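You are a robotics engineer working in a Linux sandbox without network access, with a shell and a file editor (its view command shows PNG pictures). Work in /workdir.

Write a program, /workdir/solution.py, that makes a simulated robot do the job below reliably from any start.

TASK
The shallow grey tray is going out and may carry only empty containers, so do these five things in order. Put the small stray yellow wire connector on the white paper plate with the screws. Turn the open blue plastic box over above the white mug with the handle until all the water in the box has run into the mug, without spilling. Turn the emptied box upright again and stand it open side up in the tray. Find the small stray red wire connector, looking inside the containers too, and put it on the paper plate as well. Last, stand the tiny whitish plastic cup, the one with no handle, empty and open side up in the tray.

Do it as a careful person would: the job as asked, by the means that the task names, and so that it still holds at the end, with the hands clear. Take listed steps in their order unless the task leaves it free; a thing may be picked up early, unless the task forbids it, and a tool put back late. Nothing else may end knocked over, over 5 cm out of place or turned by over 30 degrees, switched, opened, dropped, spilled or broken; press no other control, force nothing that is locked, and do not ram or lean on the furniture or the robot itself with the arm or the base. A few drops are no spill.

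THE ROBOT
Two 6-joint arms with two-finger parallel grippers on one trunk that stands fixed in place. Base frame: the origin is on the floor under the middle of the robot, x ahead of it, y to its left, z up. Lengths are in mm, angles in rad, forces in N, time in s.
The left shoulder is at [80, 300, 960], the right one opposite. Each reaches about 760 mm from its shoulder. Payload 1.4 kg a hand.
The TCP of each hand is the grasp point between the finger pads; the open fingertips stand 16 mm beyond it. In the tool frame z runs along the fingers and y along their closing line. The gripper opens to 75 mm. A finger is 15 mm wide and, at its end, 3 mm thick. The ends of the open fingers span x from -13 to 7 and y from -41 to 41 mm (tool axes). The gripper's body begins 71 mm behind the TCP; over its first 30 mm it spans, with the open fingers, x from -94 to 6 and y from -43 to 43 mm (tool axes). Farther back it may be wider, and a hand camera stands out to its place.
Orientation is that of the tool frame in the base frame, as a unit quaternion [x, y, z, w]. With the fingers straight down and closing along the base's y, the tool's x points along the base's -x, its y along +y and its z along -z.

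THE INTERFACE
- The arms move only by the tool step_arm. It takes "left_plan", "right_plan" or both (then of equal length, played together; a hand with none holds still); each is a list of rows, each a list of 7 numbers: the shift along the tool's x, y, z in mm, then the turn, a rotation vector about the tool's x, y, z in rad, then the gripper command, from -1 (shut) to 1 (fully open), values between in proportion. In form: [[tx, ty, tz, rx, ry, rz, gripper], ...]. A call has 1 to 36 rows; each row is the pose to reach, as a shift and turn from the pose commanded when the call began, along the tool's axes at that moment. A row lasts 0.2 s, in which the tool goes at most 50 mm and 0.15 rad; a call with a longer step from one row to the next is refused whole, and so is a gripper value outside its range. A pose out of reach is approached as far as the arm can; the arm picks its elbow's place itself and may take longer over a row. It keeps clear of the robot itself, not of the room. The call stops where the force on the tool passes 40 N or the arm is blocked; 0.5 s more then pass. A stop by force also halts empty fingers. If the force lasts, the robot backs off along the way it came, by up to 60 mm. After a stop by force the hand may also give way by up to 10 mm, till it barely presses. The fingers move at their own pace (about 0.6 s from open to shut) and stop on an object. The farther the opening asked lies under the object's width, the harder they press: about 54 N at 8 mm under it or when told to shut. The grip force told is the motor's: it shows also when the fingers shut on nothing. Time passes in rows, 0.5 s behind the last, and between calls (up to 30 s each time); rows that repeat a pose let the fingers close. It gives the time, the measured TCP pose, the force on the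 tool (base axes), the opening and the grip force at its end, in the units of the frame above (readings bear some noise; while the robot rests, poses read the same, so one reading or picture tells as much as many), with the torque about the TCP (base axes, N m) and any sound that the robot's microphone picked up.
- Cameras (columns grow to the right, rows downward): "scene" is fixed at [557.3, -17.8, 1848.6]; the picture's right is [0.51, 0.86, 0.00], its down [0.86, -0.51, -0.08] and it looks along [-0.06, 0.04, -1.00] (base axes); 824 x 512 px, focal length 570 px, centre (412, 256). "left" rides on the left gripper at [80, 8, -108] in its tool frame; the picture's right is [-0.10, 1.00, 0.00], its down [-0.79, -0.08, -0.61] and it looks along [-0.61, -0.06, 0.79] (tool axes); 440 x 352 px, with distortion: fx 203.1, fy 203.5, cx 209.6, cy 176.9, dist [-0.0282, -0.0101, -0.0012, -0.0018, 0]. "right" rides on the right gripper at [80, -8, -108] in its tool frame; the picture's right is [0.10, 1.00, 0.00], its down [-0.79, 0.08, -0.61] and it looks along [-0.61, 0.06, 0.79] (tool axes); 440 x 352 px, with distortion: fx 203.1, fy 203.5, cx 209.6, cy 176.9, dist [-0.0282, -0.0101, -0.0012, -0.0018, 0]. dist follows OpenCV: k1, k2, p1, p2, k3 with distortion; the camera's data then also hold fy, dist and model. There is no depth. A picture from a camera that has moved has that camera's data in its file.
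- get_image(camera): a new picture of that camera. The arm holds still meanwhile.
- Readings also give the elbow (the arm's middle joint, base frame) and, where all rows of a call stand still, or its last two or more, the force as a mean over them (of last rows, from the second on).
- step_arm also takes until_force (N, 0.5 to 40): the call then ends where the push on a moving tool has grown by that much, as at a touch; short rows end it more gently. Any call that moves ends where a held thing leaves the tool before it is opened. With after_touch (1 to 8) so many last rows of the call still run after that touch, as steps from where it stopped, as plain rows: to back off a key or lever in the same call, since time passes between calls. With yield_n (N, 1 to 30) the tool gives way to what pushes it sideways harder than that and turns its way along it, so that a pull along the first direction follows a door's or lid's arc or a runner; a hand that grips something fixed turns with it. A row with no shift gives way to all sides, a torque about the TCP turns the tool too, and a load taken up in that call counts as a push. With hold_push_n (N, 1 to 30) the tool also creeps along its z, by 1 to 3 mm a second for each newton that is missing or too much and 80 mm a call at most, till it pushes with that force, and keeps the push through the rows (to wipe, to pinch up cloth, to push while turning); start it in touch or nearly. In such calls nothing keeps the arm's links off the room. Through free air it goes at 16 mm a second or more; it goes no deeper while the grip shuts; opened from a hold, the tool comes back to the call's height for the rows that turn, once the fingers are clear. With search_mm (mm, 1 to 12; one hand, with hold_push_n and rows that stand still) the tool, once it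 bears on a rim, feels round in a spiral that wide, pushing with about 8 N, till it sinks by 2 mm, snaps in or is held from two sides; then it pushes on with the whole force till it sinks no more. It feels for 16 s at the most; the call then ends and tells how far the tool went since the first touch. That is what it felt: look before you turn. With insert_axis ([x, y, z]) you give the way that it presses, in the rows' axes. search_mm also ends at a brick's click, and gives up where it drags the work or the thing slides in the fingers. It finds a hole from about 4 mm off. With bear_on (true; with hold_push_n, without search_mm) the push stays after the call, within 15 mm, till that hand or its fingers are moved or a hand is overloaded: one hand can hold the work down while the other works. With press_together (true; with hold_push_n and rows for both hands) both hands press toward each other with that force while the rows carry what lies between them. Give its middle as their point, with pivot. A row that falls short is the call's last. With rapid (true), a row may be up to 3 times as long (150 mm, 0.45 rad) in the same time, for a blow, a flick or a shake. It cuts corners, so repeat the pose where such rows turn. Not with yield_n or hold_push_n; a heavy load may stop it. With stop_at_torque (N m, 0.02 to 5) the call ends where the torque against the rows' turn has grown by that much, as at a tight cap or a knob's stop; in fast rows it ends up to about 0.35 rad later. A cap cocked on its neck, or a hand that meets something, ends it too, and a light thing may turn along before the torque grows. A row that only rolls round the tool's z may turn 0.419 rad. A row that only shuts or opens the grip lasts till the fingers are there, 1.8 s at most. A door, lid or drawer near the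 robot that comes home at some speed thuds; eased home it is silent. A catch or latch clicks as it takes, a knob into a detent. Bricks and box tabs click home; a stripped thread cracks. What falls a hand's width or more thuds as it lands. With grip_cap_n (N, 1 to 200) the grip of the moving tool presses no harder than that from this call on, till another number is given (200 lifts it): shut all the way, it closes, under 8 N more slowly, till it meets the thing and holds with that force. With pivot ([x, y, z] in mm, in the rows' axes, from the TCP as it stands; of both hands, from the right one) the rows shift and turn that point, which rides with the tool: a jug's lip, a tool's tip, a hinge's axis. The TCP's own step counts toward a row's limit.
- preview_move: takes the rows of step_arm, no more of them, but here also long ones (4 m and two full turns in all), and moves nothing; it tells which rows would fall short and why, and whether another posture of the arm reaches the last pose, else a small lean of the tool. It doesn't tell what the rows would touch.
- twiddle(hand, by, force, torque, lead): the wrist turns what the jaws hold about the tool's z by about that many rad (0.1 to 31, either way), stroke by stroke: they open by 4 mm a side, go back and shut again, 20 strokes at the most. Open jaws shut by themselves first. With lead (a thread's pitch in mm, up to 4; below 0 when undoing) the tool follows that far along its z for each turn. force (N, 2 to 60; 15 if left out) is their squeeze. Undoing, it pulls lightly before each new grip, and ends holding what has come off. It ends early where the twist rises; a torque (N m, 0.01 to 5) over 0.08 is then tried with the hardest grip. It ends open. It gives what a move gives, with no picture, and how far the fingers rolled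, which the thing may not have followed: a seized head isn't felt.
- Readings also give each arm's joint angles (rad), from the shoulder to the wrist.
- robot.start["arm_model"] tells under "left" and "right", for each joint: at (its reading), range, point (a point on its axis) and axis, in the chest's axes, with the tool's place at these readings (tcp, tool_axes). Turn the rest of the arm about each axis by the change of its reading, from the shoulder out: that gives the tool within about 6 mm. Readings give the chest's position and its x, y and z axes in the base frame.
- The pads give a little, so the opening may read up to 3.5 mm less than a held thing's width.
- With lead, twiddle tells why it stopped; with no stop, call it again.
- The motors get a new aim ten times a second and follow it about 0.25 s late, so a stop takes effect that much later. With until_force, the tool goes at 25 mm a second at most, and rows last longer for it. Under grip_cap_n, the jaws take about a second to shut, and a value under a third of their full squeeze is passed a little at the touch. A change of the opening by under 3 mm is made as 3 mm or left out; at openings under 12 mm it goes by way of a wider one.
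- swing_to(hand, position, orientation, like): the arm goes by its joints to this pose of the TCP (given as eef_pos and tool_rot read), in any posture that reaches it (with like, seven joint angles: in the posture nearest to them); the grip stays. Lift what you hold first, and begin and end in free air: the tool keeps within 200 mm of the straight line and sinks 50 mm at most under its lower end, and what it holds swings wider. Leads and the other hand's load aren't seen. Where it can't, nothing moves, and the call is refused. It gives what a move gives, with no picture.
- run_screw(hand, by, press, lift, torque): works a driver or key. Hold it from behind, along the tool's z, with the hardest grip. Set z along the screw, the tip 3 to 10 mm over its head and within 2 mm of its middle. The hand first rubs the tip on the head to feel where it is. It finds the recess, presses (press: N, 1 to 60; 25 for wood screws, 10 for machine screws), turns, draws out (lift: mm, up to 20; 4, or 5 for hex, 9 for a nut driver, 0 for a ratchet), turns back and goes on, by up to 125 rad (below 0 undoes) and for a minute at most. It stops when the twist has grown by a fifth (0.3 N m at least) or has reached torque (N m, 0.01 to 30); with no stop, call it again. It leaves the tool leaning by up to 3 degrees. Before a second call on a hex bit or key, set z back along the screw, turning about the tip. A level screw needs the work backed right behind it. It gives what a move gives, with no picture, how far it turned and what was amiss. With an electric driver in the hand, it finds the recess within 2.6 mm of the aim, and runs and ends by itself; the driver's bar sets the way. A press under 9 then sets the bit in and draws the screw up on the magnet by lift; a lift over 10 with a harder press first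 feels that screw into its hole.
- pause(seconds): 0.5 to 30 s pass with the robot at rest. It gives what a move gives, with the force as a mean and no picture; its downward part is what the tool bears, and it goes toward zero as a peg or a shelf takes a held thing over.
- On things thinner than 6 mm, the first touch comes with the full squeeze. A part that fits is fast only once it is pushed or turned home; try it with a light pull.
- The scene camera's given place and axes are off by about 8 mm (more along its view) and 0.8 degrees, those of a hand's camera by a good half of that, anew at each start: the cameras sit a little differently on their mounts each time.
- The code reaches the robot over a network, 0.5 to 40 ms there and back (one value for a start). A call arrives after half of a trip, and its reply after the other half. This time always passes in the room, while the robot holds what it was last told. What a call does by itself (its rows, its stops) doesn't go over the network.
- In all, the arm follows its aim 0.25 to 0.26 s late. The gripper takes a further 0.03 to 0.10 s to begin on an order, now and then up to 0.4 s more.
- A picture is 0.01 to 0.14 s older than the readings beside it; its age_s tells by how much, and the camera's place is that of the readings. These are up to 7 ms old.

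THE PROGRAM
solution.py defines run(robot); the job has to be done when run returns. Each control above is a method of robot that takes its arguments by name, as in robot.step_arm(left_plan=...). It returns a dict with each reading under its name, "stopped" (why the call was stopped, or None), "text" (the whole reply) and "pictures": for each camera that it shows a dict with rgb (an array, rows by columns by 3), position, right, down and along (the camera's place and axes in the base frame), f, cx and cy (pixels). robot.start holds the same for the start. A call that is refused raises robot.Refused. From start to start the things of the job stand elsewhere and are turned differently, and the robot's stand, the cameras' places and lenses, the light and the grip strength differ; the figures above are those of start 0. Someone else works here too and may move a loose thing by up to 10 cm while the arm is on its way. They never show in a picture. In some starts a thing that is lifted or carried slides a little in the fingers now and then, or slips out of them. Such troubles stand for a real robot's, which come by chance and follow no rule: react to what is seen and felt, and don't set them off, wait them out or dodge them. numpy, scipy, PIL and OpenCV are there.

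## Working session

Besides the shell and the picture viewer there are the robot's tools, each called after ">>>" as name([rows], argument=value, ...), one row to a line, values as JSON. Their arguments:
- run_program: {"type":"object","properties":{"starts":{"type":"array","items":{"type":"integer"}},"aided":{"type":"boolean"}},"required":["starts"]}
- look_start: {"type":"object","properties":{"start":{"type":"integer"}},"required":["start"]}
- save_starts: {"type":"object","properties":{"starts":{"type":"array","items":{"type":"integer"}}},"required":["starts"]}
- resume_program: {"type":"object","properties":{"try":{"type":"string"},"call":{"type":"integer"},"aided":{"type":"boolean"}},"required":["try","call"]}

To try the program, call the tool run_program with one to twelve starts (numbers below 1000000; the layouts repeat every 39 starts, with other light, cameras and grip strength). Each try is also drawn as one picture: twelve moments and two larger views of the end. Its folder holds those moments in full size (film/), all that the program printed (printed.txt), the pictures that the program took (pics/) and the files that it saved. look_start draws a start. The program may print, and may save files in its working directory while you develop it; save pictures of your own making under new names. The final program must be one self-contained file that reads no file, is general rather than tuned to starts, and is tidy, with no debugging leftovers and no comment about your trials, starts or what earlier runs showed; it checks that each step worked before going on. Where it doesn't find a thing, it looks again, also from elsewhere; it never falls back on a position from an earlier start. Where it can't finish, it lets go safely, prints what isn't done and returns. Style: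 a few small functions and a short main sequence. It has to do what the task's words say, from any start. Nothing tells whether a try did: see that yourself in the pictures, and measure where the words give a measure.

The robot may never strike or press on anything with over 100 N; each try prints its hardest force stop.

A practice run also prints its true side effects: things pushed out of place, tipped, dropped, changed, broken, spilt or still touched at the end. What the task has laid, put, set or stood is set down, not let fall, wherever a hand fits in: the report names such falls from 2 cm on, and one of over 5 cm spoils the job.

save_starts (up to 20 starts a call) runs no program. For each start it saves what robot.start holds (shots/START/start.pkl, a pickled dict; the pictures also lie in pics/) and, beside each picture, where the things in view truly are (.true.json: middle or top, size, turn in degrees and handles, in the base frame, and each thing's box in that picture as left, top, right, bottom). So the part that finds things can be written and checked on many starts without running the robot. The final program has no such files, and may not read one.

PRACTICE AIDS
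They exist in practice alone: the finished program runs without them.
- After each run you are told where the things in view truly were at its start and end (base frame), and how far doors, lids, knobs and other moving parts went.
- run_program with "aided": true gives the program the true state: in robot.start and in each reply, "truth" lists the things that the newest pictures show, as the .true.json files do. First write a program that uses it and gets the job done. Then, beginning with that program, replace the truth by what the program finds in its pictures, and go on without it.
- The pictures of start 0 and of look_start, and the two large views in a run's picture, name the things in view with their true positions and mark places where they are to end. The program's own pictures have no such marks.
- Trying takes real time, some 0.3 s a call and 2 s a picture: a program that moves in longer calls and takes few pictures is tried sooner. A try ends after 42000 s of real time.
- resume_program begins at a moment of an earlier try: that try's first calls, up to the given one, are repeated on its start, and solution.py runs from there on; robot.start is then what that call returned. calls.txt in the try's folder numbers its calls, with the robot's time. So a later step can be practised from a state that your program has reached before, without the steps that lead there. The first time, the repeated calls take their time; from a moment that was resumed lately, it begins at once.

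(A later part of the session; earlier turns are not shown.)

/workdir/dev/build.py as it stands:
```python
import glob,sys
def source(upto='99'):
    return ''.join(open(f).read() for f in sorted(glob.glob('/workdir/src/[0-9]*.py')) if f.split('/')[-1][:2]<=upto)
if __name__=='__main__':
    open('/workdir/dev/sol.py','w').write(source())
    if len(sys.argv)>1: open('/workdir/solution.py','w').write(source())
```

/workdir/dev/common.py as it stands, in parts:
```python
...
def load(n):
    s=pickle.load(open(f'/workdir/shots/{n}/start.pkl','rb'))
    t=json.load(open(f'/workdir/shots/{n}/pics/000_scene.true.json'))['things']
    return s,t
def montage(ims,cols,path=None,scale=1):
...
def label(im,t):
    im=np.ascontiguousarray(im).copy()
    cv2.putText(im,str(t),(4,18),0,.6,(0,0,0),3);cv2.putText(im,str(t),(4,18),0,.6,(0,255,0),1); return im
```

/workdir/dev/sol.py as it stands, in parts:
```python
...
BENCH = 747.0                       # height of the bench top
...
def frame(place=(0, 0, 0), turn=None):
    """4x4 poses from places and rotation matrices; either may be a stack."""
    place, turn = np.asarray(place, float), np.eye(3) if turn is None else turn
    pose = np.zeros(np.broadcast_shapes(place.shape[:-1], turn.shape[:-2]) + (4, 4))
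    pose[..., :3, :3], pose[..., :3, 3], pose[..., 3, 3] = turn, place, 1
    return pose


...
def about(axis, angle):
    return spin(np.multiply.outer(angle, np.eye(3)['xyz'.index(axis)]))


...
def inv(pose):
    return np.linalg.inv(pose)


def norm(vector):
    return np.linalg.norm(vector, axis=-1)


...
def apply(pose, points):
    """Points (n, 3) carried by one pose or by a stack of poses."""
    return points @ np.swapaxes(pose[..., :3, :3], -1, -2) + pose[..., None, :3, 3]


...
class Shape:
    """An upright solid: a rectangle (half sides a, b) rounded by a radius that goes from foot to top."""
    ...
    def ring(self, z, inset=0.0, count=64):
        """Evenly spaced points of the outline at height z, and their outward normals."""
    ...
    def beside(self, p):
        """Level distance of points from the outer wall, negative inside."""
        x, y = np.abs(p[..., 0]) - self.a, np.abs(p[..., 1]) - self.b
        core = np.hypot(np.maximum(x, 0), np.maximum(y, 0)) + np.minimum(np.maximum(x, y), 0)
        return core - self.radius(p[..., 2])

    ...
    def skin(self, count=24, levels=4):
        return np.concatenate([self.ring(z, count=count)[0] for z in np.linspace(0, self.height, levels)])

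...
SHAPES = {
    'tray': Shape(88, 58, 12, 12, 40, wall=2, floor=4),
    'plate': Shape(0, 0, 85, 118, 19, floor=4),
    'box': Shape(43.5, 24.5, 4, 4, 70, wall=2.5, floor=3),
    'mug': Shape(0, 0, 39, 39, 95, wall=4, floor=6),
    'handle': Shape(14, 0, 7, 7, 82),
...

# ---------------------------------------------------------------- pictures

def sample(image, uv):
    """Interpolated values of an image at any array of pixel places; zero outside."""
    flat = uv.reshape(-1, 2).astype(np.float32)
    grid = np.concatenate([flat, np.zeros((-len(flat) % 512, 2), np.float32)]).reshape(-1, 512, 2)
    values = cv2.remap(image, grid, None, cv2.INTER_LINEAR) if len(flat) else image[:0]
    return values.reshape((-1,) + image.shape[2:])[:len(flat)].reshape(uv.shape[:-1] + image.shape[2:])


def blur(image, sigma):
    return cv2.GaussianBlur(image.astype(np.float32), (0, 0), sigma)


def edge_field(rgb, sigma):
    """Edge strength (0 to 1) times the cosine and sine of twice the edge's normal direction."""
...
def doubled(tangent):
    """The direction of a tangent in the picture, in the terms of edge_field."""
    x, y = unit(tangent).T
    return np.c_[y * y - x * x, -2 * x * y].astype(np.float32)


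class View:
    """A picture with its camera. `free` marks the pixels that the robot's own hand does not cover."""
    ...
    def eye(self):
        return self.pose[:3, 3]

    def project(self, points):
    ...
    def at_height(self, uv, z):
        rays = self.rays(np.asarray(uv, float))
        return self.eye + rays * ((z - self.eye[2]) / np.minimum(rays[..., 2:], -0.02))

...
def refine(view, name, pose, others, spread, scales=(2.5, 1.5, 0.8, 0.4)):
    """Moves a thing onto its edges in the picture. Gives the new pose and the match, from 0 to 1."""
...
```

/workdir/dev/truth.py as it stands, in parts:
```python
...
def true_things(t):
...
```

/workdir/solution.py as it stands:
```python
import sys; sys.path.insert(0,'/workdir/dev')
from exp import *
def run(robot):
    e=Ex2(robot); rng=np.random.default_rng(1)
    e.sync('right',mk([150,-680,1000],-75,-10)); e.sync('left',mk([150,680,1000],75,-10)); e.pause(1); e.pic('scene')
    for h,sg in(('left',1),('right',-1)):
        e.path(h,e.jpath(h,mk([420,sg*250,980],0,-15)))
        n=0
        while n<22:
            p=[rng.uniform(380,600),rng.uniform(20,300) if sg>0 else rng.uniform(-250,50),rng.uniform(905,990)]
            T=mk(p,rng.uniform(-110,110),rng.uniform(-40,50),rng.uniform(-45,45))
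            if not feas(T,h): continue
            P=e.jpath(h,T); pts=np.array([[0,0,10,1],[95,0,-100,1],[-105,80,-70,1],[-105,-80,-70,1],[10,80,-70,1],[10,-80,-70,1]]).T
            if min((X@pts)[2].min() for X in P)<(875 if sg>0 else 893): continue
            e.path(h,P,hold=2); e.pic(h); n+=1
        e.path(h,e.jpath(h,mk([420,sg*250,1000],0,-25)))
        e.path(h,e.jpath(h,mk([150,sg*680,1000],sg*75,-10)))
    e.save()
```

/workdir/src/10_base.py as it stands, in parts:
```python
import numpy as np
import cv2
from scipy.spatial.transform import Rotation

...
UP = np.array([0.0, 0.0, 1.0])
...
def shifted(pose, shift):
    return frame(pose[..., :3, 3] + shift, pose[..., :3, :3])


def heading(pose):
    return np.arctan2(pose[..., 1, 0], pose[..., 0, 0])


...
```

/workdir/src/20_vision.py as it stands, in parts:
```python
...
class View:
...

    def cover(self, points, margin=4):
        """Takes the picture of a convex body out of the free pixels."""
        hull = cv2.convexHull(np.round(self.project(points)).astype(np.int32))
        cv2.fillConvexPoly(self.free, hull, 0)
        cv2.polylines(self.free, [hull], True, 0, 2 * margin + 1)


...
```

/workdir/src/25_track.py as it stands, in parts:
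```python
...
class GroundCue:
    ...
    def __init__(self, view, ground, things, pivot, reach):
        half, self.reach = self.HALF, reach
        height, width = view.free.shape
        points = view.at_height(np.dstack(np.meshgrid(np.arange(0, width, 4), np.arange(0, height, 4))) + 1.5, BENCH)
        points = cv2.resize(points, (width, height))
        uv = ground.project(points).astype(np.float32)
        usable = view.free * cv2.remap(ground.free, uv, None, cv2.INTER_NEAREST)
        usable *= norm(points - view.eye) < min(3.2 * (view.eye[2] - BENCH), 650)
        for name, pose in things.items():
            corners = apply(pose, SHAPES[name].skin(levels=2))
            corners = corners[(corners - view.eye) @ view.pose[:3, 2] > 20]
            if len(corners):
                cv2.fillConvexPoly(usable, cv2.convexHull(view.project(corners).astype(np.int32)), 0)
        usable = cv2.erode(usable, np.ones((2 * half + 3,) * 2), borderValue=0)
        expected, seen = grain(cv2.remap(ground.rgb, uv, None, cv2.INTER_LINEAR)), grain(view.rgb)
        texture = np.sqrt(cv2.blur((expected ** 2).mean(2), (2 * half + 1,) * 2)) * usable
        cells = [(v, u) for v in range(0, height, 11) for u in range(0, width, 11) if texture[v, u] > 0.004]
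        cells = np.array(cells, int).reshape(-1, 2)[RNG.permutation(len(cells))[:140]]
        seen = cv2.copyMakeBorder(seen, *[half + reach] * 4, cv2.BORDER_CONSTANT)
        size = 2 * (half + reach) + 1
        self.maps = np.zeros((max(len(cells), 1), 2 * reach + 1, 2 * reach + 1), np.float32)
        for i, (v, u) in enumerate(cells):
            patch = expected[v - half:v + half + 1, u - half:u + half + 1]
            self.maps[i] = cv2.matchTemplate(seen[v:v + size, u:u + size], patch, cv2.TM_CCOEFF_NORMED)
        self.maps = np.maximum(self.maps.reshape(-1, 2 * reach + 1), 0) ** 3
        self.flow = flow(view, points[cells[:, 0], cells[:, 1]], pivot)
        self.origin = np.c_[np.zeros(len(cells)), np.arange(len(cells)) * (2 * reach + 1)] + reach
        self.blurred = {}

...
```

View /workdir/out/a.png

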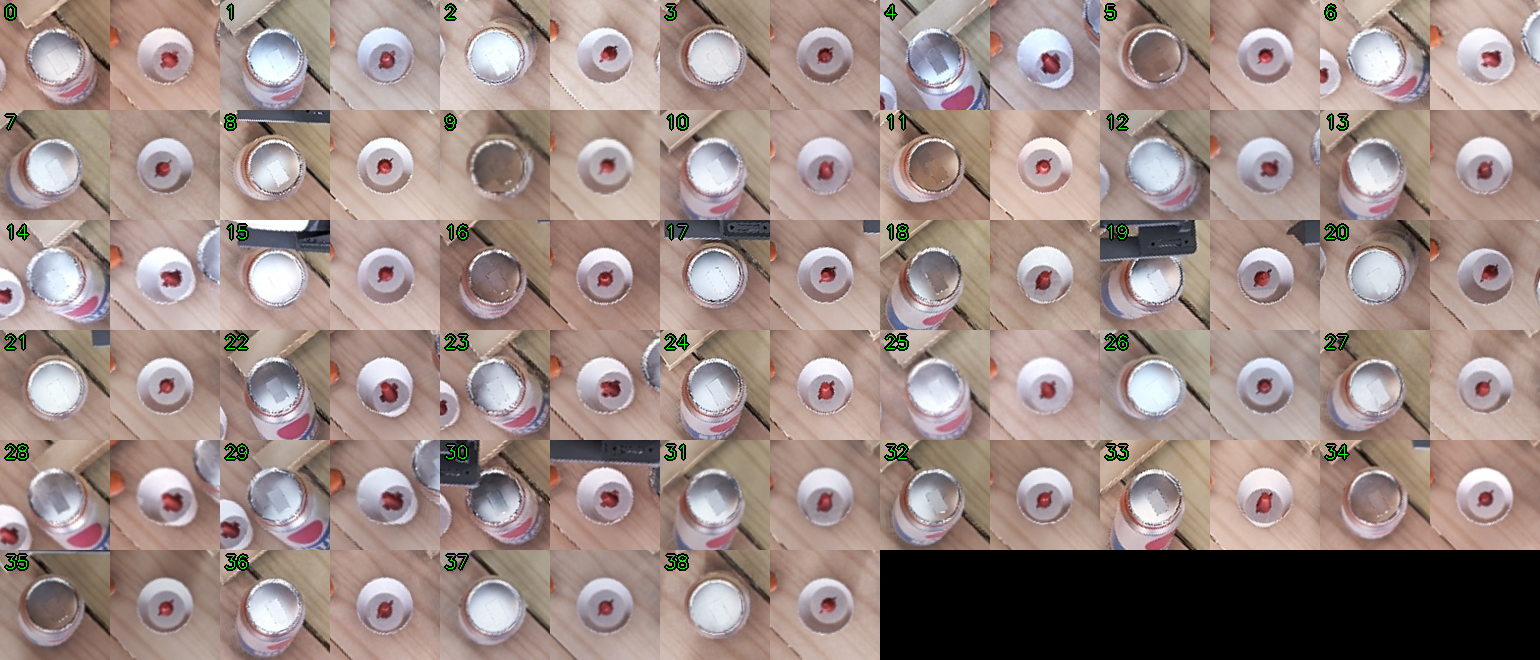

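```bash
cd /workdir; cat > src/27_find.py <<'E'


# ---------------------------------------------------------------- finding things

CELL = 2.0
GRID = np.dstack(np.meshgrid(np.arange(200, 790, CELL), np.arange(-440, 500, CELL)))
LOOKS = {                           # colour, the band inside the rim that has it, the number of turns to try
    'plate': ('pale', (4, 50), 1), 'tray': ('grey', (4, 30), 36), 'box': ('blue', (1, 5), 24),
    'mug': ('neutral', (1, 30), 1), 'cup': ('smooth', (-9, 12), 1), 'can': ('busy', (0, 8), 1)}
LID = Shape(0, 0, 27, 27, 122, wall=3)


def ramp(value, low, high):
    return np.clip((value - low) / (high - low), 0, 1)


def tints(rgb, white):
    """How much (0 to 1) each pixel has each of the colours that matter."""
    r, g, b = np.moveaxis(np.log((rgb + 10.0) / (white + 10.0)).astype(np.float32), -1, 0)
    neutral = ramp(r - b, 0.2, 0.08) * ramp(b - r, 0.5, 0.3)
    return {'neutral': neutral, 'pale': neutral * ramp(g, -0.6, -0.3), 'grey': neutral * ramp(g, -0.2, -0.4),
            'blue': ramp(b - r, 0.35, 0.7), 'yellow': ramp(g - b, 0.25, 0.7) * ramp(r - g, 0.6, 0.4) * ramp(r - g, -0.1, 0),
            'red': ramp(r - g, 0.4, 0.8) * ramp(g - b, 0.35, 0.2),
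            'bench': np.maximum(ramp(r - b, 0.08, 0.18) * ramp(r, -0.45, -0.25) * ramp(r - g, 0.55, 0.35), ramp(g, -0.3, -0.1))}
E
cd dev; python3 build.py; cat > t.py <<'E'
from truth import *; from common import *
import pickle,time
np.set_printoptions(precision=2,suppress=True,linewidth=200)
S=pickle.load(open('scene_poses.pkl','rb')); R={'can':[],'cup':[]}
for n in range(0,39):
    s,t=load(n); th=true_things(t); v=View(s['pictures']['scene']); v.pose=S[n]
    white=np.median(sample(v.rgb,v.project(apply(th['plate'],SHAPES['plate'].ring(19,10)[0]))),0); col=tints(v.rgb,white)
    for name in('can','cup'):
        G=np.dstack(np.meshgrid(np.arange(-56,56,2.),np.arange(-56,56,2.))); P=np.dstack([G,np.full(G.shape[:2],SHAPES[name].height)])+th[name][:3,3]
        im=sample(v.rgb,v.project(P)); f=norm(edge_field(im,.9)); r=norm(G); c=tints(im,white)
        R[name].append([f[(r>a)&(r<a+2)].mean() for a in range(16,42,2)]+[c['bench'][(r>30)&(r<36)].mean(),c['pale'][(r>30)&(r<36)].mean(),c['pale'][(r>18)&(r<26)].mean()])
for k,v in R.items(): print(k); print(np.percentile(v,[0,10,50,90,100],axis=0))
E
time python3 t.py
```

```text
can
[[0.24 0.23 0.28 0.37 0.42 0.43 0.33 0.3  0.31 0.29 0.26 0.22 0.24 0.42 0.11 0.1 ]
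 [0.26 0.27 0.3  0.42 0.46 0.5  0.46 0.36 0.33 0.34 0.31 0.28 0.26 0.52 0.12 0.2 ]
 [0.31 0.33 0.4  0.47 0.52 0.57 0.49 0.4  0.38 0.36 0.35 0.33 0.32 0.7  0.19 0.8 ]
 [0.4  0.39 0.47 0.53 0.59 0.61 0.55 0.44 0.45 0.41 0.39 0.4  0.37 0.82 0.29 0.99]
 [0.44 0.46 0.5  0.55 0.6  0.65 0.57 0.49 0.54 0.45 0.46 0.47 0.44 0.88 0.31 1.  ]]
cup
[[0.3  0.22 0.22 0.22 0.34 0.43 0.43 0.25 0.15 0.16 0.15 0.14 0.14 0.77 0.   0.61]
 [0.33 0.24 0.24 0.26 0.37 0.49 0.48 0.27 0.16 0.16 0.16 0.15 0.15 0.9  0.   0.64]
 [0.39 0.36 0.33 0.31 0.43 0.57 0.53 0.32 0.18 0.19 0.18 0.18 0.17 0.97 0.01 0.83]
 [0.43 0.53 0.46 0.37 0.47 0.61 0.56 0.41 0.27 0.24 0.23 0.21 0.21 1.   0.12 0.95]
 [0.47 0.58 0.5  0.44 0.5  0.64 0.59 0.44 0.34 0.28 0.3  0.27 0.26 1.   0.26 0.98]]
real	0m1.051s
user	0m1.151s
sys	0m0.100s
```

```bash
cd /workdir; cat > src/27_find.py <<'E'


# ---------------------------------------------------------------- finding things

CELL = 2.0
GRID = np.dstack(np.meshgrid(np.arange(200, 790, CELL), np.arange(-440, 500, CELL)))
LID = Shape(0, 0, 26, 26, 122, wall=3)
LOOKS = {       # the outline from above, its colour, the band inside the rim that has it, the weight of edges around it
    'plate': (SHAPES['plate'], 'pale', (4, 50), 0), 'tray': (SHAPES['tray'], 'grey', (4, 30), 0),
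    'box': (SHAPES['box'], 'blue', (1, 5), 0), 'mug': (SHAPES['mug'], 'neutral', (1, 30), 0),
    'cup': (SHAPES['cup'], 'pale', (2, 10), -1.0), 'can': (LID, 'any', (0, 20), 0.3)}


def ramp(value, low, high):
    return np.clip((value - low) / (high - low), 0, 1)


def tints(rgb, white):
    """How much (0 to 1) each pixel has each of the colours that matter."""
    r, g, b = np.moveaxis(np.log((rgb + 10.0) / (white + 10.0)).astype(np.float32), -1, 0)
    neutral = ramp(r - b, 0.2, 0.08) * ramp(b - r, 0.5, 0.3)
    wood = ramp(r - b, 0.08, 0.18) * ramp(r, -0.45, -0.25) * ramp(r - g, 0.55, 0.35)
    return {'neutral': neutral, 'pale': neutral * ramp(g, -0.6, -0.3), 'grey': neutral * ramp(g, -0.2, -0.4),
            'blue': ramp(b - r, 0.35, 0.7), 'red': ramp(r - g, 0.4, 0.8) * ramp(g - b, 0.35, 0.2),
            'yellow': ramp(g - b, 0.25, 0.7) * ramp(r - g, 0.6, 0.4) * ramp(r - g, -0.1, 0),
            'bench': np.maximum(wood, ramp(g, -0.3, -0.1)), 'any': np.ones_like(g)}


def grid_at(height):
    return np.dstack([GRID, np.full(GRID.shape[:2], BENCH + height)])


def mean_over(image, kernel, weight=1.0):
    return cv2.filter2D(image, -1, kernel * weight / kernel.sum())


def search(view, name, colours, taken):
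    """The likeliest pose of a container in a picture from above, where no other thing stands, and its score."""
    shape, colour, (near, deep), busy = LOOKS[name]
    uv = view.project(grid_at(shape.height))
    field, tint = edge_field(sample(view.rgb, uv), 0.9), sample(colours[colour], uv)
    room = sample(view.free, uv) > 0.5
    for other, pose in taken.items():
        side = SHAPES[other].beside(apply(inv(pose), grid_at(200)))
        room &= (side > 20) | ((side < -15) & (other == 'tray') & (name in ('box', 'cup')))
    half = int(shape.reach / CELL) + 6
    x, y = np.meshgrid(*[np.arange(-half, half + 1) * CELL] * 2)
    found = []
    for angle in np.radians(np.arange(0, 180, 6) if shape.a else [0]):
        side = shape.beside(np.dstack([x, y, np.full_like(x, shape.height)]) @ about('z', angle))
        down, right = np.gradient(side / CELL)
        rim = np.exp(-((side + shape.wall / 2) / (1.2 + shape.wall / 2)) ** 2)
        score = mean_over(field[..., 0], rim, right ** 2 - down ** 2) + mean_over(field[..., 1], rim, 2 * right * down)
        if busy:
            score += mean_over(norm(field), (side > 4) & (side < 9), busy)
        score *= mean_over(tint, (-side > near) & (-side < deep)) * room
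        at = np.unravel_index(score.argmax(), score.shape)
        found.append((score[at], frame([*GRID[at], BENCH], about('z', angle))))
    return max(found, key=lambda entry: entry[0])
E
cd dev; python3 build.py; cat > t.py <<'E'
from truth import *; from common import *
import pickle,time
np.set_printoptions(precision=2,suppress=True,linewidth=200)
S=pickle.load(open('scene_poses.pkl','rb')); R={}; line=''
for n in range(39):
    s,t=load(n); th=true_things(t); v=View(s['pictures']['scene']); v.pose=S[n]; t0=time.time()
    white=np.median(sample(v.rgb,v.project(apply(th['plate'],SHAPES['plate'].ring(19,10)[0]))),0); col=tints(v.rgb,white); taken={k:th[k] for k in('plate','tray','box','mug')}; line+=f'   [{n}]'
    for name in ('cup','can'):
        sc,p=search(v,name,col,taken); 
        d=norm(p[:2,3]-th[name][:2,3]); sc2,p2=search(v,name,col,{**taken,name:p})
        taken[name]=p; line+=f' {name} {sc:.2f}/{sc2:.2f} {d:.0f}'
    if n%3==2: print(line); line=''
E
time python3 t.py
```

```text
   [0] cup 0.26/0.03 0 can 0.51/0.45 3   [1] cup 0.17/0.07 0 can 0.58/0.52 3   [2] cup 0.20/0.12 1 can 0.49/0.48 2
   [3] cup 0.25/0.16 1 can 0.63/0.45 1   [4] cup 0.16/0.01 0 can 0.47/0.46 3   [5] cup 0.27/0.03 0 can 0.55/0.45 2
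   [6] cup 0.22/0.07 0 can 0.53/0.40 2   [7] cup 0.23/0.16 1 can 0.62/0.41 3   [8] cup 0.27/0.03 0 can 0.54/0.45 2
   [9] cup 0.24/0.02 0 can 0.50/0.45 6   [10] cup 0.17/0.08 1 can 0.58/0.42 2   [11] cup 0.25/0.02 1 can 0.55/0.45 2
   [12] cup 0.26/0.08 1 can 0.51/0.43 2   [13] cup 0.25/0.06 0 can 0.56/0.54 421   [14] cup 0.18/0.03 1 can 0.44/0.42 2
   [15] cup 0.22/0.10 0 can 0.63/0.41 1   [16] cup 0.29/0.02 0 can 0.54/0.44 422   [17] cup 0.22/0.11 2 can 0.66/0.43 2
   [18] cup 0.26/0.06 1 can 0.47/0.45 413   [19] cup 0.25/0.05 1 can 0.58/0.42 3   [20] cup 0.21/0.16 0 can 0.59/0.43 2
   [21] cup 0.25/0.15 0 can 0.63/0.51 1   [22] cup 0.25/0.03 1 can 0.48/0.48 2   [23] cup 0.22/0.03 1 can 0.47/0.42 1
   [24] cup 0.22/0.04 0 can 0.50/0.44 2   [25] cup 0.27/0.05 0 can 0.52/0.50 3   [26] cup 0.25/0.12 1 can 0.62/0.44 1
   [27] cup 0.27/0.05 1 can 0.55/0.46 2   [28] cup 0.19/0.03 0 can 0.54/0.42 62   [29] cup 0.19/0.01 1 can 0.52/0.44 60
   [30] cup 0.23/0.05 1 can 0.48/0.45 110   [31] cup 0.21/0.04 1 can 0.52/0.50 5   [32] cup 0.25/0.03 1 can 0.47/0.41 3
   [33] cup 0.19/0.03 1 can 0.57/0.46 4   [34] cup 0.29/0.04 0 can 0.56/0.45 422   [35] cup 0.27/0.03 0 can 0.51/0.49 130
   [36] cup 0.21/0.06 1 can 0.58/0.42 4   [37] cup 0.24/0.13 1 can 0.59/0.41 2   [38] cup 0.24/0.15 0 can 0.63/0.40 0
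real	0m12.277s
user	0m12.548s
sys	0m0.234s
```

```bash
cd /workdir/dev; cat > t.py <<'E'
from truth import *; from common import *
import pickle,time
S=pickle.load(open('scene_poses.pkl','rb')); ims=[]
for n in (13,16,18,28,29,30,34,35,0,1,2,4):
    s,t=load(n); th=true_things(t); v=View(s['pictures']['scene']); v.pose=S[n]
    white=np.median(sample(v.rgb,v.project(apply(th['plate'],SHAPES['plate'].ring(19,10)[0]))),0); col=tints(v.rgb,white); taken={k:th[k] for k in('plate','tray','box','mug','cup')}
    if n<5: taken['can']=th['can']
    sc,p=search(v,'can',col,taken); print(n,p[:2,3])
    G=np.dstack(np.meshgrid(np.arange(-90,90,1.),np.arange(-90,90,1.))); P=np.dstack([G,np.full(G.shape[:2],122)])+p[:3,3]
    ims.append(label(sample(v.rgb,v.project(P)),n))
montage(ims,6,'../out/a.png')
E
time python3 t.py
```

```text
13 [ 776. -156.]
16 [ 778. -168.]
18 [330. 244.]
28 [ 304. -166.]
29 [ 340. -136.]
30 [ 314. -312.]
34 [ 778. -168.]
35 [ 372. -316.]
0 [ 416. -326.]
1 [ 448. -336.]
2 [716. 132.]
4 [ 292. -156.]
real	0m1.487s
user	0m1.628s
sys	0m0.085s
```

View /workdir/out/a.png

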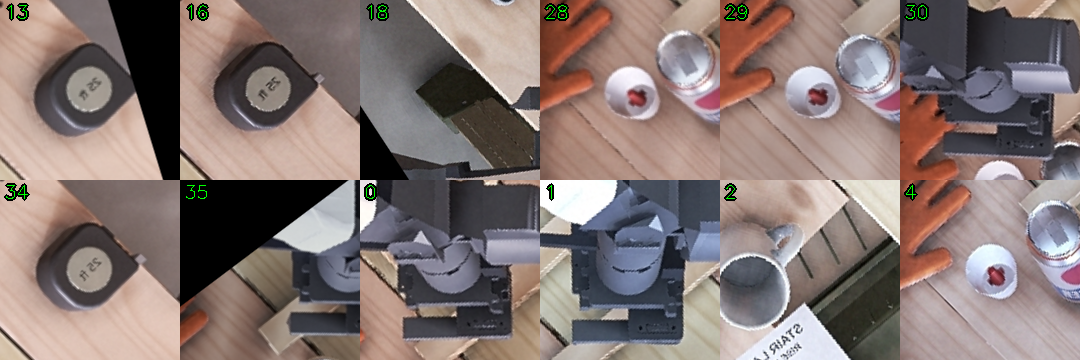

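```bash
cd /workdir; python3 - <<'E'
s=open('src/27_find.py').read()
s=s.replace("(LID, 'any', (0, 20), 0.3)","(LID, 'bench', (-8, -1), 0.3)").replace(", 'any': np.ones_like(g)}","}")
s=s.replace('''    room = sample(view.free, uv) > 0.5
    for other, pose in taken.items():
        side = SHAPES[other].beside(apply(inv(pose), grid_at(200)))
        room &= (side > 20) | ((side < -15) & (other == 'tray') & (name in ('box', 'cup')))
''','''    others = {n: p for n, p in taken.items() if n != name and (n != 'tray' or name not in ('box', 'cup'))}
    room = sample(view.uncovered(others), uv)
''')
s+='''

def find_handle(view, mug, colours):
    """The pose of the mug's handle: the pale bar that stands out from it."""
    poses = frame(mug[:3, 3], about('z', np.radians(np.arange(0, 360, 3)))) @ frame([56, 0, 0])
    bar = np.array([[x, y, z] for x, z in ((-10, 80), (-3, 80), (4, 78), (11, 72), (16, 60)) for y in (-3, 0, 3)])
    pale = sample(colours['neutral'] * colours['bench'], view.project(apply(poses, bar))).mean(1)
    edges = norm(sample(view.edges(0.8), view.project(apply(poses, bar * [1, 0, 1] + [[0, -7, 0], [0, 7, 0]][0])))).mean(1)
    edges = edges + norm(sample(view.edges(0.8), view.project(apply(poses, bar * [1, 0, 1] + [0, 7, 0])))).mean(1)
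    return poses[np.argmax((pale + 0.3) * edges)]
'''
open('src/27_find.py','w').write(s)
s=open('src/20_vision.py').read()
s=s.replace('''    def cover(self, points, margin=4):
        """Takes the picture of a convex body out of the free pixels."""
        hull = cv2.convexHull(np.round(self.project(points)).astype(np.int32))
        cv2.fillConvexPoly(self.free, hull, 0)
        cv2.polylines(self.free, [hull], True, 0, 2 * margin + 1)
''','''    def cover(self, points, margin=4, mask=None):
        """Takes the picture of a convex body out of the free pixels, or out of another mask."""
        points = points[(points - self.eye) @ self.pose[:3, 2] > 5]
        if len(points):
            hull, mask = cv2.convexHull(np.round(self.project(points)).astype(np.int32)), self.free if mask is None else mask
            cv2.fillConvexPoly(mask, hull, 0)
            cv2.polylines(mask, [hull], True, 0, 2 * margin + 1)

    def uncovered(self, things, margin=2):
        """The free pixels that show none of these things."""
        mask = self.free.copy()
        for name, pose in things.items():
            self.cover(apply(pose, SHAPES[name].skin(levels=2)), margin, mask)
        return mask
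''')
open('src/20_vision.py','w').write(s)
s=open('src/25_track.py').read()
s=s.replace('''        usable = view.free * cv2.remap(ground.free, uv, None, cv2.INTER_NEAREST)
''','''        usable = view.uncovered(things, 0) * cv2.remap(ground.free, uv, None, cv2.INTER_NEAREST)
''').replace('''        for name, pose in things.items():
            corners = apply(pose, SHAPES[name].skin(levels=2))
            corners = corners[(corners - view.eye) @ view.pose[:3, 2] > 20]
            if len(corners):
                cv2.fillConvexPoly(usable, cv2.convexHull(view.project(corners).astype(np.int32)), 0)
''','')
open('src/25_track.py','w').write(s)
E
cd dev; python3 build.py; cat > t.py <<'E'
from truth import *; from common import *
import pickle,time
np.set_printoptions(precision=2,suppress=True,linewidth=200)
S=pickle.load(open('scene_poses.pkl','rb')); R={}; line=''
for n in range(39):
    s,t=load(n); th=true_things(t); v=View(s['pictures']['scene']); v.pose=S[n]; t0=time.time()
    white=np.median(sample(v.rgb,v.project(apply(th['plate'],SHAPES['plate'].ring(19,10)[0]))),0); col=tints(v.rgb,white); taken={k:th[k] for k in('plate','tray','box','mug','cup')}; line+=f'   [{n}]'
    for name in ('can',):
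        sc,p=search(v,name,col,taken); 
        d=norm(p[:2,3]-th[name][:2,3]); sc2,p2=search(v,name,col,{**taken,'handle':p@frame([0,0,80])})
        taken[name]=p; line+=f' {name} {sc:.2f}/{sc2:.2f} {d:.0f}'
    line+=' h %.0f'%norm(find_handle(v,th['mug'],col)[:2,3]-th['handle'][:2,3])
    if n%5==3: print(line); line=''
E
time python3 t.py
```

```text
   [0] can 0.33/0.27 3 h 2   [1] can 0.33/0.28 3 h 2   [2] can 0.37/0.25 2 h 3   [3] can 0.38/0.30 2 h 2
   [4] can 0.32/0.28 3 h 1   [5] can 0.41/0.25 3 h 1   [6] can 0.40/0.27 2 h 4   [7] can 0.38/0.24 3 h 1   [8] can 0.37/0.26 2 h 3
   [9] can 0.37/0.27 6 h 3   [10] can 0.36/0.26 2 h 2   [11] can 0.41/0.24 2 h 3   [12] can 0.37/0.28 4 h 3   [13] can 0.39/0.23 3 h 2
   [14] can 0.33/0.30 2 h 2   [15] can 0.41/0.26 7 h 2   [16] can 0.31/0.28 3 h 0   [17] can 0.44/0.29 2 h 1   [18] can 0.32/0.31 236 h 9
   [19] can 0.26/0.24 181 h 105   [20] can 0.43/0.24 2 h 4   [21] can 0.43/0.29 3 h 5   [22] can 0.35/0.29 2 h 1   [23] can 0.35/0.28 2 h 0
   [24] can 0.36/0.28 2 h 3   [25] can 0.40/0.29 3 h 3   [26] can 0.41/0.27 2 h 1   [27] can 0.36/0.28 2 h 3   [28] can 0.34/0.29 3 h 1
   [29] can 0.33/0.29 1 h 2   [30] can 0.29/0.28 208 h 3   [31] can 0.35/0.28 4 h 1   [32] can 0.32/0.29 3 h 1   [33] can 0.36/0.29 4 h 3
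   [34] can 0.34/0.28 3 h 3   [35] can 0.32/0.27 12 h 2   [36] can 0.31/0.23 2 h 2   [37] can 0.31/0.28 3 h 3   [38] can 0.45/0.26 2 h 3
real	0m6.181s
user	0m6.277s
sys	0m0.269s
```

```bash
cd /workdir/dev; cat > t.py <<'E'
from truth import *; from common import *
import pickle,time,sol
np.set_printoptions(precision=2,suppress=True,linewidth=200)
S=pickle.load(open('scene_poses.pkl','rb')); D=[]; ims=[]
for n in range(39):
    s,t=load(n); th=true_things(t); v=View(s['pictures']['scene']); v.pose=S[n]; t0=time.time()
    white=np.median(sample(v.rgb,v.project(apply(th['plate'],SHAPES['plate'].ring(19,10)[0]))),0); col=tints(v.rgb,white); taken={k:th[k] for k in('plate','tray','box','mug','cup')}
    G=np.dstack(np.meshgrid(np.arange(-85,85,1.),np.arange(-85,85,1.))); P=apply(th['mug'],np.dstack([G,np.full(G.shape[:2],78)]))
    ims.append(label(sample(v.rgb,v.project(P)),n))
    if n not in(19,30): D.append((v,col,taken,th))
montage(ims,10,'../out/a.png')
for r,w,busy in((27,3,0),(26,3,0),(28,5,0),(29,7,0),(27,3,-.3),(28,5,-.3),(29,7,-.3),(28,5,.2)):
    sol.LOOKS['can']=(Shape(0,0,r,r,122,wall=w),'bench',(-8,-1),busy); o=[]
    for v,col,taken,th in D:
        sc,p=search(v,'can',col,taken); sc2,p2=search(v,'can',col,{**taken,'handle':th['can']@frame([0,0,80])}); o.append((sc/sc2,norm(p[:2,3]-th['can'][:2,3])))
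    o=np.array(o); print(r,w,busy,np.percentile(o[:,0],[0,10,50]),np.percentile(o[:,1],[50,90,100]))
E
time python3 t.py
```

```text
27 3 0 [1.   1.26 1.56] [  2.24   4.47 235.51]
26 3 0 [1.   1.18 1.38] [  2.83   4.74 235.51]
28 5 0 [1.01 1.23 1.56] [ 2.24  4.47 10.05]
29 7 0 [1.1  1.17 1.56] [2.24 4.26 8.06]
27 3 -0.3 [1.   1.33 1.78] [  2.24   4.47 235.51]
28 5 -0.3 [1.   1.18 1.79] [  2.24   3.55 235.51]
29 7 -0.3 [1.   1.11 1.71] [  2.24   4.05 265.05]
28 5 0.2 [1.02 1.18 1.41] [2.24 4.47 8.06]
real	0m29.827s
user	0m30.216s
sys	0m1.011s
```

View /workdir/out/a.png

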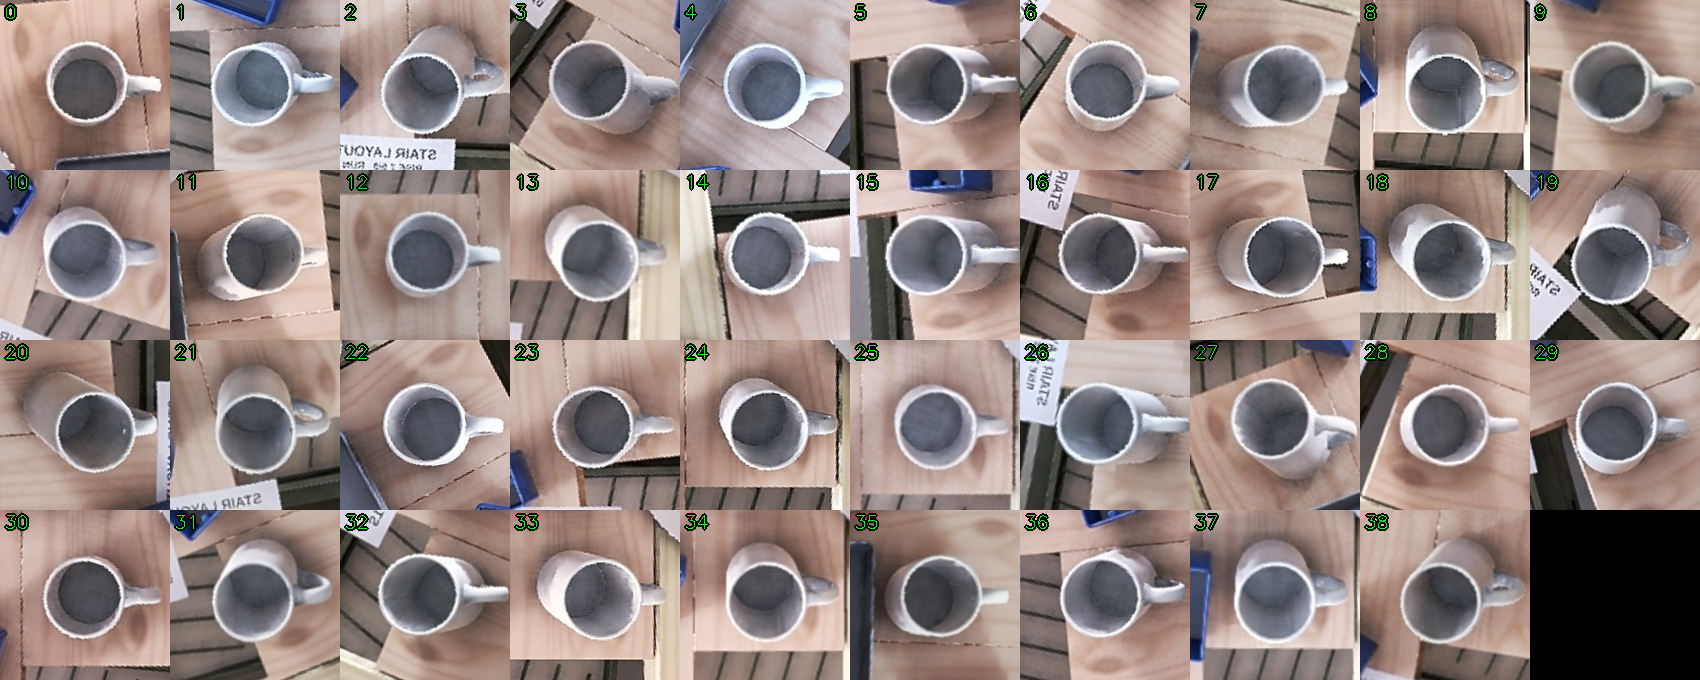

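```bash
cd /workdir; python3 - <<'E'
s=open('src/27_find.py').read()
s=s.replace("LID = Shape(0, 0, 26, 26, 122, wall=3)","LID = Shape(0, 0, 28.5, 28.5, 122, wall=6)").replace("(LID, 'bench', (-8, -1), 0.3)","(LID, 'bench', (-25, -1), 0)")
s=s[:s.index('def find_handle')]+'''def find_handle(view, mug, colours):
    """The pose of the mug's handle: the colourless bar that stands out from it."""
    poses = frame(mug[:3, 3], about('z', np.radians(np.arange(0, 360, 3)))) @ frame([56, 0, 0])
    ridge = np.array([[-11, 0, 79], [-5, 0, 80], [1, 0, 79], [7, 0, 76], [12, 0, 71]])

    def along(image, y):
        return sample(image, view.project(apply(poses, ridge + [0, y, 0])))

    direction = doubled(view.project(poses[:, :3, 3]) - view.project(mug[:3, 3]))[:, None]
    left, right = (np.maximum(np.sum(along(view.edges(0.8), y) * direction, -1), 0.05).mean(1) for y in (-7, 7))
    body, beside = along(colours['neutral'], 0).mean(1), (along(colours['neutral'], -14) + along(colours['neutral'], 14)).mean(1)
    return poses[np.argmax(left * right * (body + 0.2) * (2.5 - beside))]


def blobs(view, tint, things, level):
    """Patches of a colour that have about a connector's size: their strength, their middle and their pixels."""
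    usable = view.uncovered({name: things[name] for name in ('can',) if name in things})
    count, labels = cv2.connectedComponents((blur(tint * usable, 0.8) > level).astype(np.uint8))
    found = []
    for label in range(1, count):
        pixels = np.argwhere(labels == label)[:, ::-1]
        weight = tint[pixels[:, 1], pixels[:, 0]] + 1e-3
        middle = view.at_height(np.average(pixels, 0, weight), BENCH + 15)
        size = (norm(middle - view.eye) / view.focal[0]) ** 2
        found.append((weight.sum() * size, len(pixels) * size, middle))
    return found
'''
open('src/27_find.py','w').write(s)
E
cd dev; python3 build.py; cat > t.py <<'E'
from truth import *; from common import *
import pickle,time
np.set_printoptions(precision=0,suppress=True,linewidth=200)
S=pickle.load(open('scene_poses.pkl','rb')); R={}; line=''
for n in range(39):
    s,t=load(n); th=true_things(t); v=View(s['pictures']['scene']); v.pose=S[n]; t0=time.time()
    white=np.median(sample(v.rgb,v.project(apply(th['plate'],SHAPES['plate'].ring(19,10)[0]))),0); col=tints(v.rgb,white); taken={k:th[k] for k in('plate','tray','box','mug','cup')}; line=f'[{n}]'
    for name in ('can',):
        sc,p=search(v,name,col,taken); 
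        d=norm(p[:2,3]-th[name][:2,3]); sc2,p2=search(v,name,col,{**taken,'handle':p@frame([0,0,80])})
        taken[name]=p; line+=f' {name} {sc:.2f}/{sc2:.2f} {d:.0f}'
    line+=' h %.0f'%norm(find_handle(v,th['mug'],col)[:2,3]-th['handle'][:2,3])
    for c in('yellow','red'):
        B=[b for b in blobs(v,col[c],th,.25) if 200<b[2][0]<790 and -440<b[2][1]<500]
        line+=f' | {c} '+' '.join('%.0f/%.0f@%.0f'%(a,b,norm(m[:2]-th[c][:2,3])) for a,b,m in sorted(B,key=lambda b:-b[0])[:3])
    print(line)
E
time python3 t.py
```

```text
[0] can 0.23/0.17 1 h 2 | yellow 133/195@1 9/18@205 8/15@218 | red 175/245@2 26/49@110 14/19@290
[1] can 0.27/0.16 1 h 1 | yellow 145/188@1 3/3@367 2/3@337 | red 150/227@1 13/30@111 5/9@136
[2] can 0.27/0.15 2 h 3 | yellow 158/201@0 15/22@302 13/25@311 | red 150/197@1 31/100@158 25/76@131
[3] can 0.37/0.20 1 h 4 | yellow 156/206@0 12/23@282 11/19@270 | red 138/188@1 12/13@284 11/11@488
[4] can 0.22/0.18 3 h 1 | yellow 188/239@2 4/5@348 3/3@350 | red 237/299@2 7/8@294 6/8@308
[5] can 0.29/0.16 3 h 1 | yellow 169/223@1 5/8@357 3/6@280 | red 129/166@0
[6] can 0.29/0.16 0 h 1 | yellow 121/171@1 2/4@260 | red 154/234@2 8/18@160 7/17@109
[7] can 0.33/0.15 3 h 1 | yellow 166/217@1 8/19@315 8/13@311 | red 137/172@2 3/5@137 3/5@111
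[8] can 0.28/0.22 2 h 3 | yellow 159/213@1 71/148@312 42/74@269 | red 166/218@0 31/44@282 31/42@374
[9] can 0.24/0.15 6 h 3 | yellow 146/217@1 | red 93/120@0
[10] can 0.28/0.17 2 h 2 | yellow 129/175@2 | red 146/213@1 22/52@139 4/10@111
[11] can 0.29/0.18 1 h 3 | yellow 182/243@1 22/44@292 16/48@332 | red 136/200@1 11/12@168 10/10@129
[12] can 0.28/0.18 2 h 3 | yellow 109/158@1 4/7@211 | red 136/202@1 6/12@109
[13] can 0.26/0.16 1 h 2 | yellow 138/197@2 | red 98/168@2
[14] can 0.22/0.17 1 h 2 | yellow 152/215@2 3/4@344 | red 177/249@0 61/141@135 8/11@478
[15] can 0.30/0.16 4 h 1 | yellow 176/223@1 2/3@277 | red 142/181@1
[16] can 0.21/0.17 1 h 0 | yellow 172/229@1 70/133@345 11/21@331 | red 156/211@2 75/87@129 9/10@480
[17] can 0.30/0.20 2 h 1 | yellow 155/206@1 18/34@322 13/25@301 | red 169/217@1 3/3@460 3/3@458
[18] can 0.23/0.23 1 h 3 | yellow 189/250@1 19/27@492 15/25@393 | red 183/247@1 16/22@283 15/17@287
[19] can 0.20/0.17 184 h 2 | yellow 173/228@1 67/134@363 26/46@298 | red 190/234@2 27/48@499 11/15@446
[20] can 0.34/0.18 0 h 1 | yellow 176/232@1 11/23@188 5/9@288 | red 161/200@1 82/241@179 66/183@155
[21] can 0.33/0.21 1 h 5 | yellow 141/186@1 7/12@324 2/3@340 | red 131/175@1
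[22] can 0.22/0.18 2 h 1 | yellow 177/226@2 4/9@315 3/5@302 | red 230/285@1 8/11@281 7/9@271
[23] can 0.23/0.17 2 h 0 | yellow 154/212@1 7/9@361 6/7@201 | red 203/293@0 20/40@137 18/28@281
[24] can 0.27/0.18 0 h 3 | yellow 165/220@2 6/8@419 4/5@270 | red 191/249@2 16/19@273 8/11@452
[25] can 0.28/0.16 1 h 3 | yellow 111/159@1 | red 138/177@1
[26] can 0.37/0.21 2 h 1 | yellow 141/194@1 4/8@277 | red 120/172@1 4/7@138 2/3@113
[27] can 0.28/0.17 1 h 3 | yellow 172/228@2 13/26@308 7/16@286 | red 128/167@2
[28] can 0.19/0.18 213 h 1 | yellow 189/240@2 | red 187/253@2
[29] can 0.19/0.17 1 h 2 | yellow 189/246@2 | red 188/262@1 22/66@134 9/23@108
[30] can 0.18/0.15 209 h 0 | yellow 139/206@1 6/7@391 | red 176/248@1 25/44@110 7/8@276
[31] can 0.26/0.18 3 h 2 | yellow 150/201@2 | red 145/199@2
[32] can 0.24/0.17 1 h 1 | yellow 161/209@1 14/32@350 11/22@341 | red 140/190@2 3/6@111
[33] can 0.29/0.19 4 h 0 | yellow 168/220@2 12/34@335 11/18@485 | red 184/253@1 33/35@271 21/22@120
[34] can 0.23/0.21 3 h 3 | yellow 141/186@1 12/27@346 11/24@318 | red 108/162@1
[35] can 0.20/0.19 6 h 2 | yellow 168/228@1 7/20@329 6/10@340 | red 127/174@1
[36] can 0.28/0.17 1 h 2 | yellow 150/191@2 3/3@350 2/3@345 | red 135/181@1 6/16@141 4/11@143
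[37] can 0.29/0.19 2 h 3 | yellow 134/175@1 | red 132/178@1
[38] can 0.33/0.14 2 h 3 | yellow 169/223@1 5/9@270 3/6@316 | red 128/168@1
real	0m6.706s
user	0m6.824s
sys	0m0.252s
```

```bash
cd /workdir; python3 - <<'E'
s=open('src/27_find.py').read()
s=s.replace("(LID, 'bench', (-25, -1), 0)","(LID, 'bench', (-8, -1), 0)")
s=s.replace('''        score = mean_over(field[..., 0], rim, right ** 2 - down ** 2) + mean_over(field[..., 1], rim, 2 * right * down)
''','''        arcs = [rim] if shape.a else [rim * (np.cos(np.arctan2(y, x) - k * np.pi / 4) > 0.9) for k in range(8)]
        score = np.array([mean_over(field[..., 0], arc, right ** 2 - down ** 2) + mean_over(field[..., 1], arc, 2 * right * down)
                          for arc in arcs])
        score = score.mean(0) - 0.7 * score.std(0)
''')
s=s[:s.index('def blobs')]+'''def find_spot(view, name, colours, things, near=None):
    """Where a connector's colour is strongest as a small spot of its own, and that strength."""
    uv = view.project(grid_at(15))
    usable = view.uncovered({n: p for n, p in things.items() if n == 'can'})
    tint, around = (sample(colours[colour] * usable, uv) for colour in (name, 'fiery' if name == 'red' else name))
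    score = blur(tint, 4 / CELL) - 1.5 * np.maximum(blur(around, 14 / CELL) - 0.15, 0)
    if near is not None:
        score *= norm(GRID - near[:2]) < 35
    at = np.unravel_index(score.argmax(), score.shape)
    return score[at], frame([*GRID[at], BENCH + 4])
'''
s=s.replace("'blue': ramp(b - r, 0.35, 0.7), 'red'","'blue': ramp(b - r, 0.35, 0.7), 'fiery': ramp(r - g, 0.4, 0.8), 'red'")
open('src/27_find.py','w').write(s)
E
cd dev; python3 build.py; cat > t.py <<'E'
from truth import *; from common import *
import pickle,time,sol
np.set_printoptions(precision=2,suppress=True,linewidth=200)
S=pickle.load(open('scene_poses.pkl','rb')); D=[]; O={}
for n in range(39):
    s,t=load(n); th=true_things(t); v=View(s['pictures']['scene']); v.pose=S[n]; t0=time.time()
    white=np.median(sample(v.rgb,v.project(apply(th['plate'],SHAPES['plate'].ring(19,10)[0]))),0); col=tints(v.rgb,white); taken={k:th[k] for k in('tray','box')}
    for name in('plate','mug','cup','can'):
        if name=='can' and n in(19,30): continue
        sc,p=search(v,name,col,taken); f=v.free.copy(); v.cover(apply(th[name],SHAPES[name].skin()))
        sc2,p2=search(v,name,col,taken); v.free=f; taken[name]=th[name]; O.setdefault(name,[]).append((sc,sc2,sc/sc2,norm(p[:2,3]-th[name][:2,3])))
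    for name in('yellow','red'):
        sc,p=find_spot(v,name,col,th); f=v.free.copy(); v.cover(apply(th[name],SHAPES[name].skin()),6)
        sc2,p2=find_spot(v,name,col,th); v.free=f; O.setdefault(name,[]).append((sc,sc2,sc/(sc2+1e-3),norm(p[:2,3]-th[name][:2,3])))
for k,o in O.items(): print(k,*np.percentile(o,[0,10,50,100],axis=0).T)
E
time python3 t.py
```

```text
plate [0.34 0.41 0.56 0.69] [0.03 0.03 0.05 0.08] [ 5.86  8.63 11.43 24.27] [0.   0.   1.   2.83]
mug [0.47 0.5  0.53 0.59] [0.09 0.11 0.15 0.23] [2.16 2.63 3.54 6.03] [0.31 0.77 1.8  3.73]
cup [0.05 0.08 0.15 0.21] [0.   0.   0.   0.13] [1.38e+00 1.88e+00 6.78e+14 2.14e+15] [0.   0.   1.   2.83]
can [0.14 0.15 0.21 0.31] [0.07 0.07 0.09 0.13] [1.09 1.58 2.22 4.62] [0.   1.   2.24 6.08]
yellow [0.59 0.67 0.74 0.82] [0.04 0.05 0.11 0.24] [ 3.19  4.48  6.81 18.77] [0.   0.   1.41 3.16]
red [0.47 0.61 0.66 0.78] [0.02 0.03 0.08 0.23] [ 3.07  4.24  8.25 24.3 ] [0.   0.   1.41 3.61]
real	0m51.508s
user	0m52.125s
sys	0m0.467s
```

```bash
cd /workdir; python3 - <<'E'
s=open('src/27_find.py').read()
s=s.replace('''            score += mean_over(norm(field), (side > 4) & (side < 9), busy)
''','''            score += mean_over(norm(field), (side > 4) & (side < 9), busy)
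            score += mean_over(sample(colours['red'], uv), side < -14, 0.3)
''')
s+='''

SLIDE = np.array([1, 1, 0, 0, 0, 0.02])     # the spread of a thing that stands on the bench, per mm of doubt


class Bench:
    """What is known of the bench: where the things stand, and how its top looks from above."""

    def __init__(self, robot):
        self.robot, self.things = robot, {}
        self.view = View(robot.get_image(camera='scene')['pictures']['scene'])
        self.colours = tints(self.view.rgb, np.percentile(self.view.rgb, 95, (0, 1)))
        plate = search(self.view, 'plate', self.colours, {})[1]
        self.white = np.median(sample(self.view.rgb, self.view.project(apply(plate, SHAPES['plate'].ring(19, 10)[0]))), 0)
        self.colours = tints(self.view.rgb, self.white)
        rises = [refine(self.view, name, search(self.view, name, self.colours, {})[1], {}, [3, 3, 20, 0, 0, 0.04])[0][2, 3] - BENCH
                 for name in ('plate', 'tray')]
        self.view.pose = shifted(self.view.pose, -np.mean(rises) * UP)
        for name in (*LOOKS, 'yellow', 'red'):
            self.find(name)
        top = cv2.morphologyEx((self.colours['bench'] > 0.5).astype(np.uint8), cv2.MORPH_OPEN, np.ones((7, 7)))
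        glove = cv2.morphologyEx((self.colours['fiery'] > 0.3).astype(np.uint8), cv2.MORPH_OPEN, np.ones((3, 3)))
        self.ground = copy.copy(self.view)
        self.ground.free = (cv2.dilate(top, np.ones((15, 15))) > cv2.dilate(glove, np.ones((5, 5)))) * self.view.uncovered(self.things)

    def find(self, name):
        if name in LOOKS:
            score, pose = search(self.view, name, self.colours, self.things)
            pose = refine(self.view, name, pose, self.things, 3 * SLIDE)[0] if name != 'can' else pose
        else:
            score, pose = find_spot(self.view, name, self.colours, self.things)
        self.things[name] = pose
        if name == 'mug':
            self.things['handle'] = find_handle(self.view, pose, self.colours)
'''
open('src/27_find.py','w').write(s)
s=open('src/10_base.py').read()
s=s.replace("import numpy as np\nimport cv2\n","import copy\n\nimport cv2\nimport numpy as np\nfrom scipy.optimize import least_squares\n")
open('src/10_base.py','w').write(s)
E
cd dev; python3 build.py; cat > t.py <<'E'
from truth import *; from common import *
import pickle,time,sol
np.set_printoptions(precision=1,suppress=True,linewidth=200)
S=pickle.load(open('scene_poses.pkl','rb')); O=[]; Z=[]
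class R:
    def __init__(s,st): s.start=st
    def get_image(s,camera): return s.start
for n in range(39):
    s,t=load(n); th=true_things(t); t0=time.time(); b=Bench(R(s)); v=View(s['pictures']['scene'])
    names=['plate','tray','box','mug','handle','cup','can','yellow','red']
    A=np.array([b.things[k][0,3]+1j*b.things[k][1,3] for k in names]); B=np.array([th[k][0,3]+1j*th[k][1,3] for k in names])
    use=[0,1,3,5,7,8]; c=np.polyfit(B[use],A[use],1); e=abs(np.polyval(c,B)-A)
    dy=[(np.degrees(heading(b.things[k])-heading(th[k])-np.angle(c[0]))+90)%180-90 for k in('tray','box')]
    O.append([*e,*np.abs(dy)]); Z.append((v.eye[2]-S[n][2,3],b.view.eye[2]-S[n][2,3],(abs(c[0])-1)*1000))
    if e.max()>5 or max(np.abs(dy))>3: print(n,e,np.array(dy))
print(time.time()-t0); print(np.percentile(O,[50,90],axis=0)); print(np.mean(Z,0),np.std(Z,0))
E
time python3 t.py
```

```text
9 [1.9 0.2 4.5 1.6 1.5 0.3 2.8 0.7 1.1] [-0.3  3. ]
30 [ 0.8  1.   1.9  0.9  0.8  0.8 15.2  0.7  1.3] [-0.1 -0.5]
2.72541880607605
[[1.1 0.9 1.2 1.1 1.8 0.7 2.3 1.  1.  0.2 0.5]
 [1.6 1.4 2.3 2.2 3.4 1.6 3.5 1.8 1.4 0.4 1. ]]
[0.1 5.3 6.7] [10.3  5.5  4.6]
real	1m51.884s
user	2m20.836s
sys	0m1.216s
```

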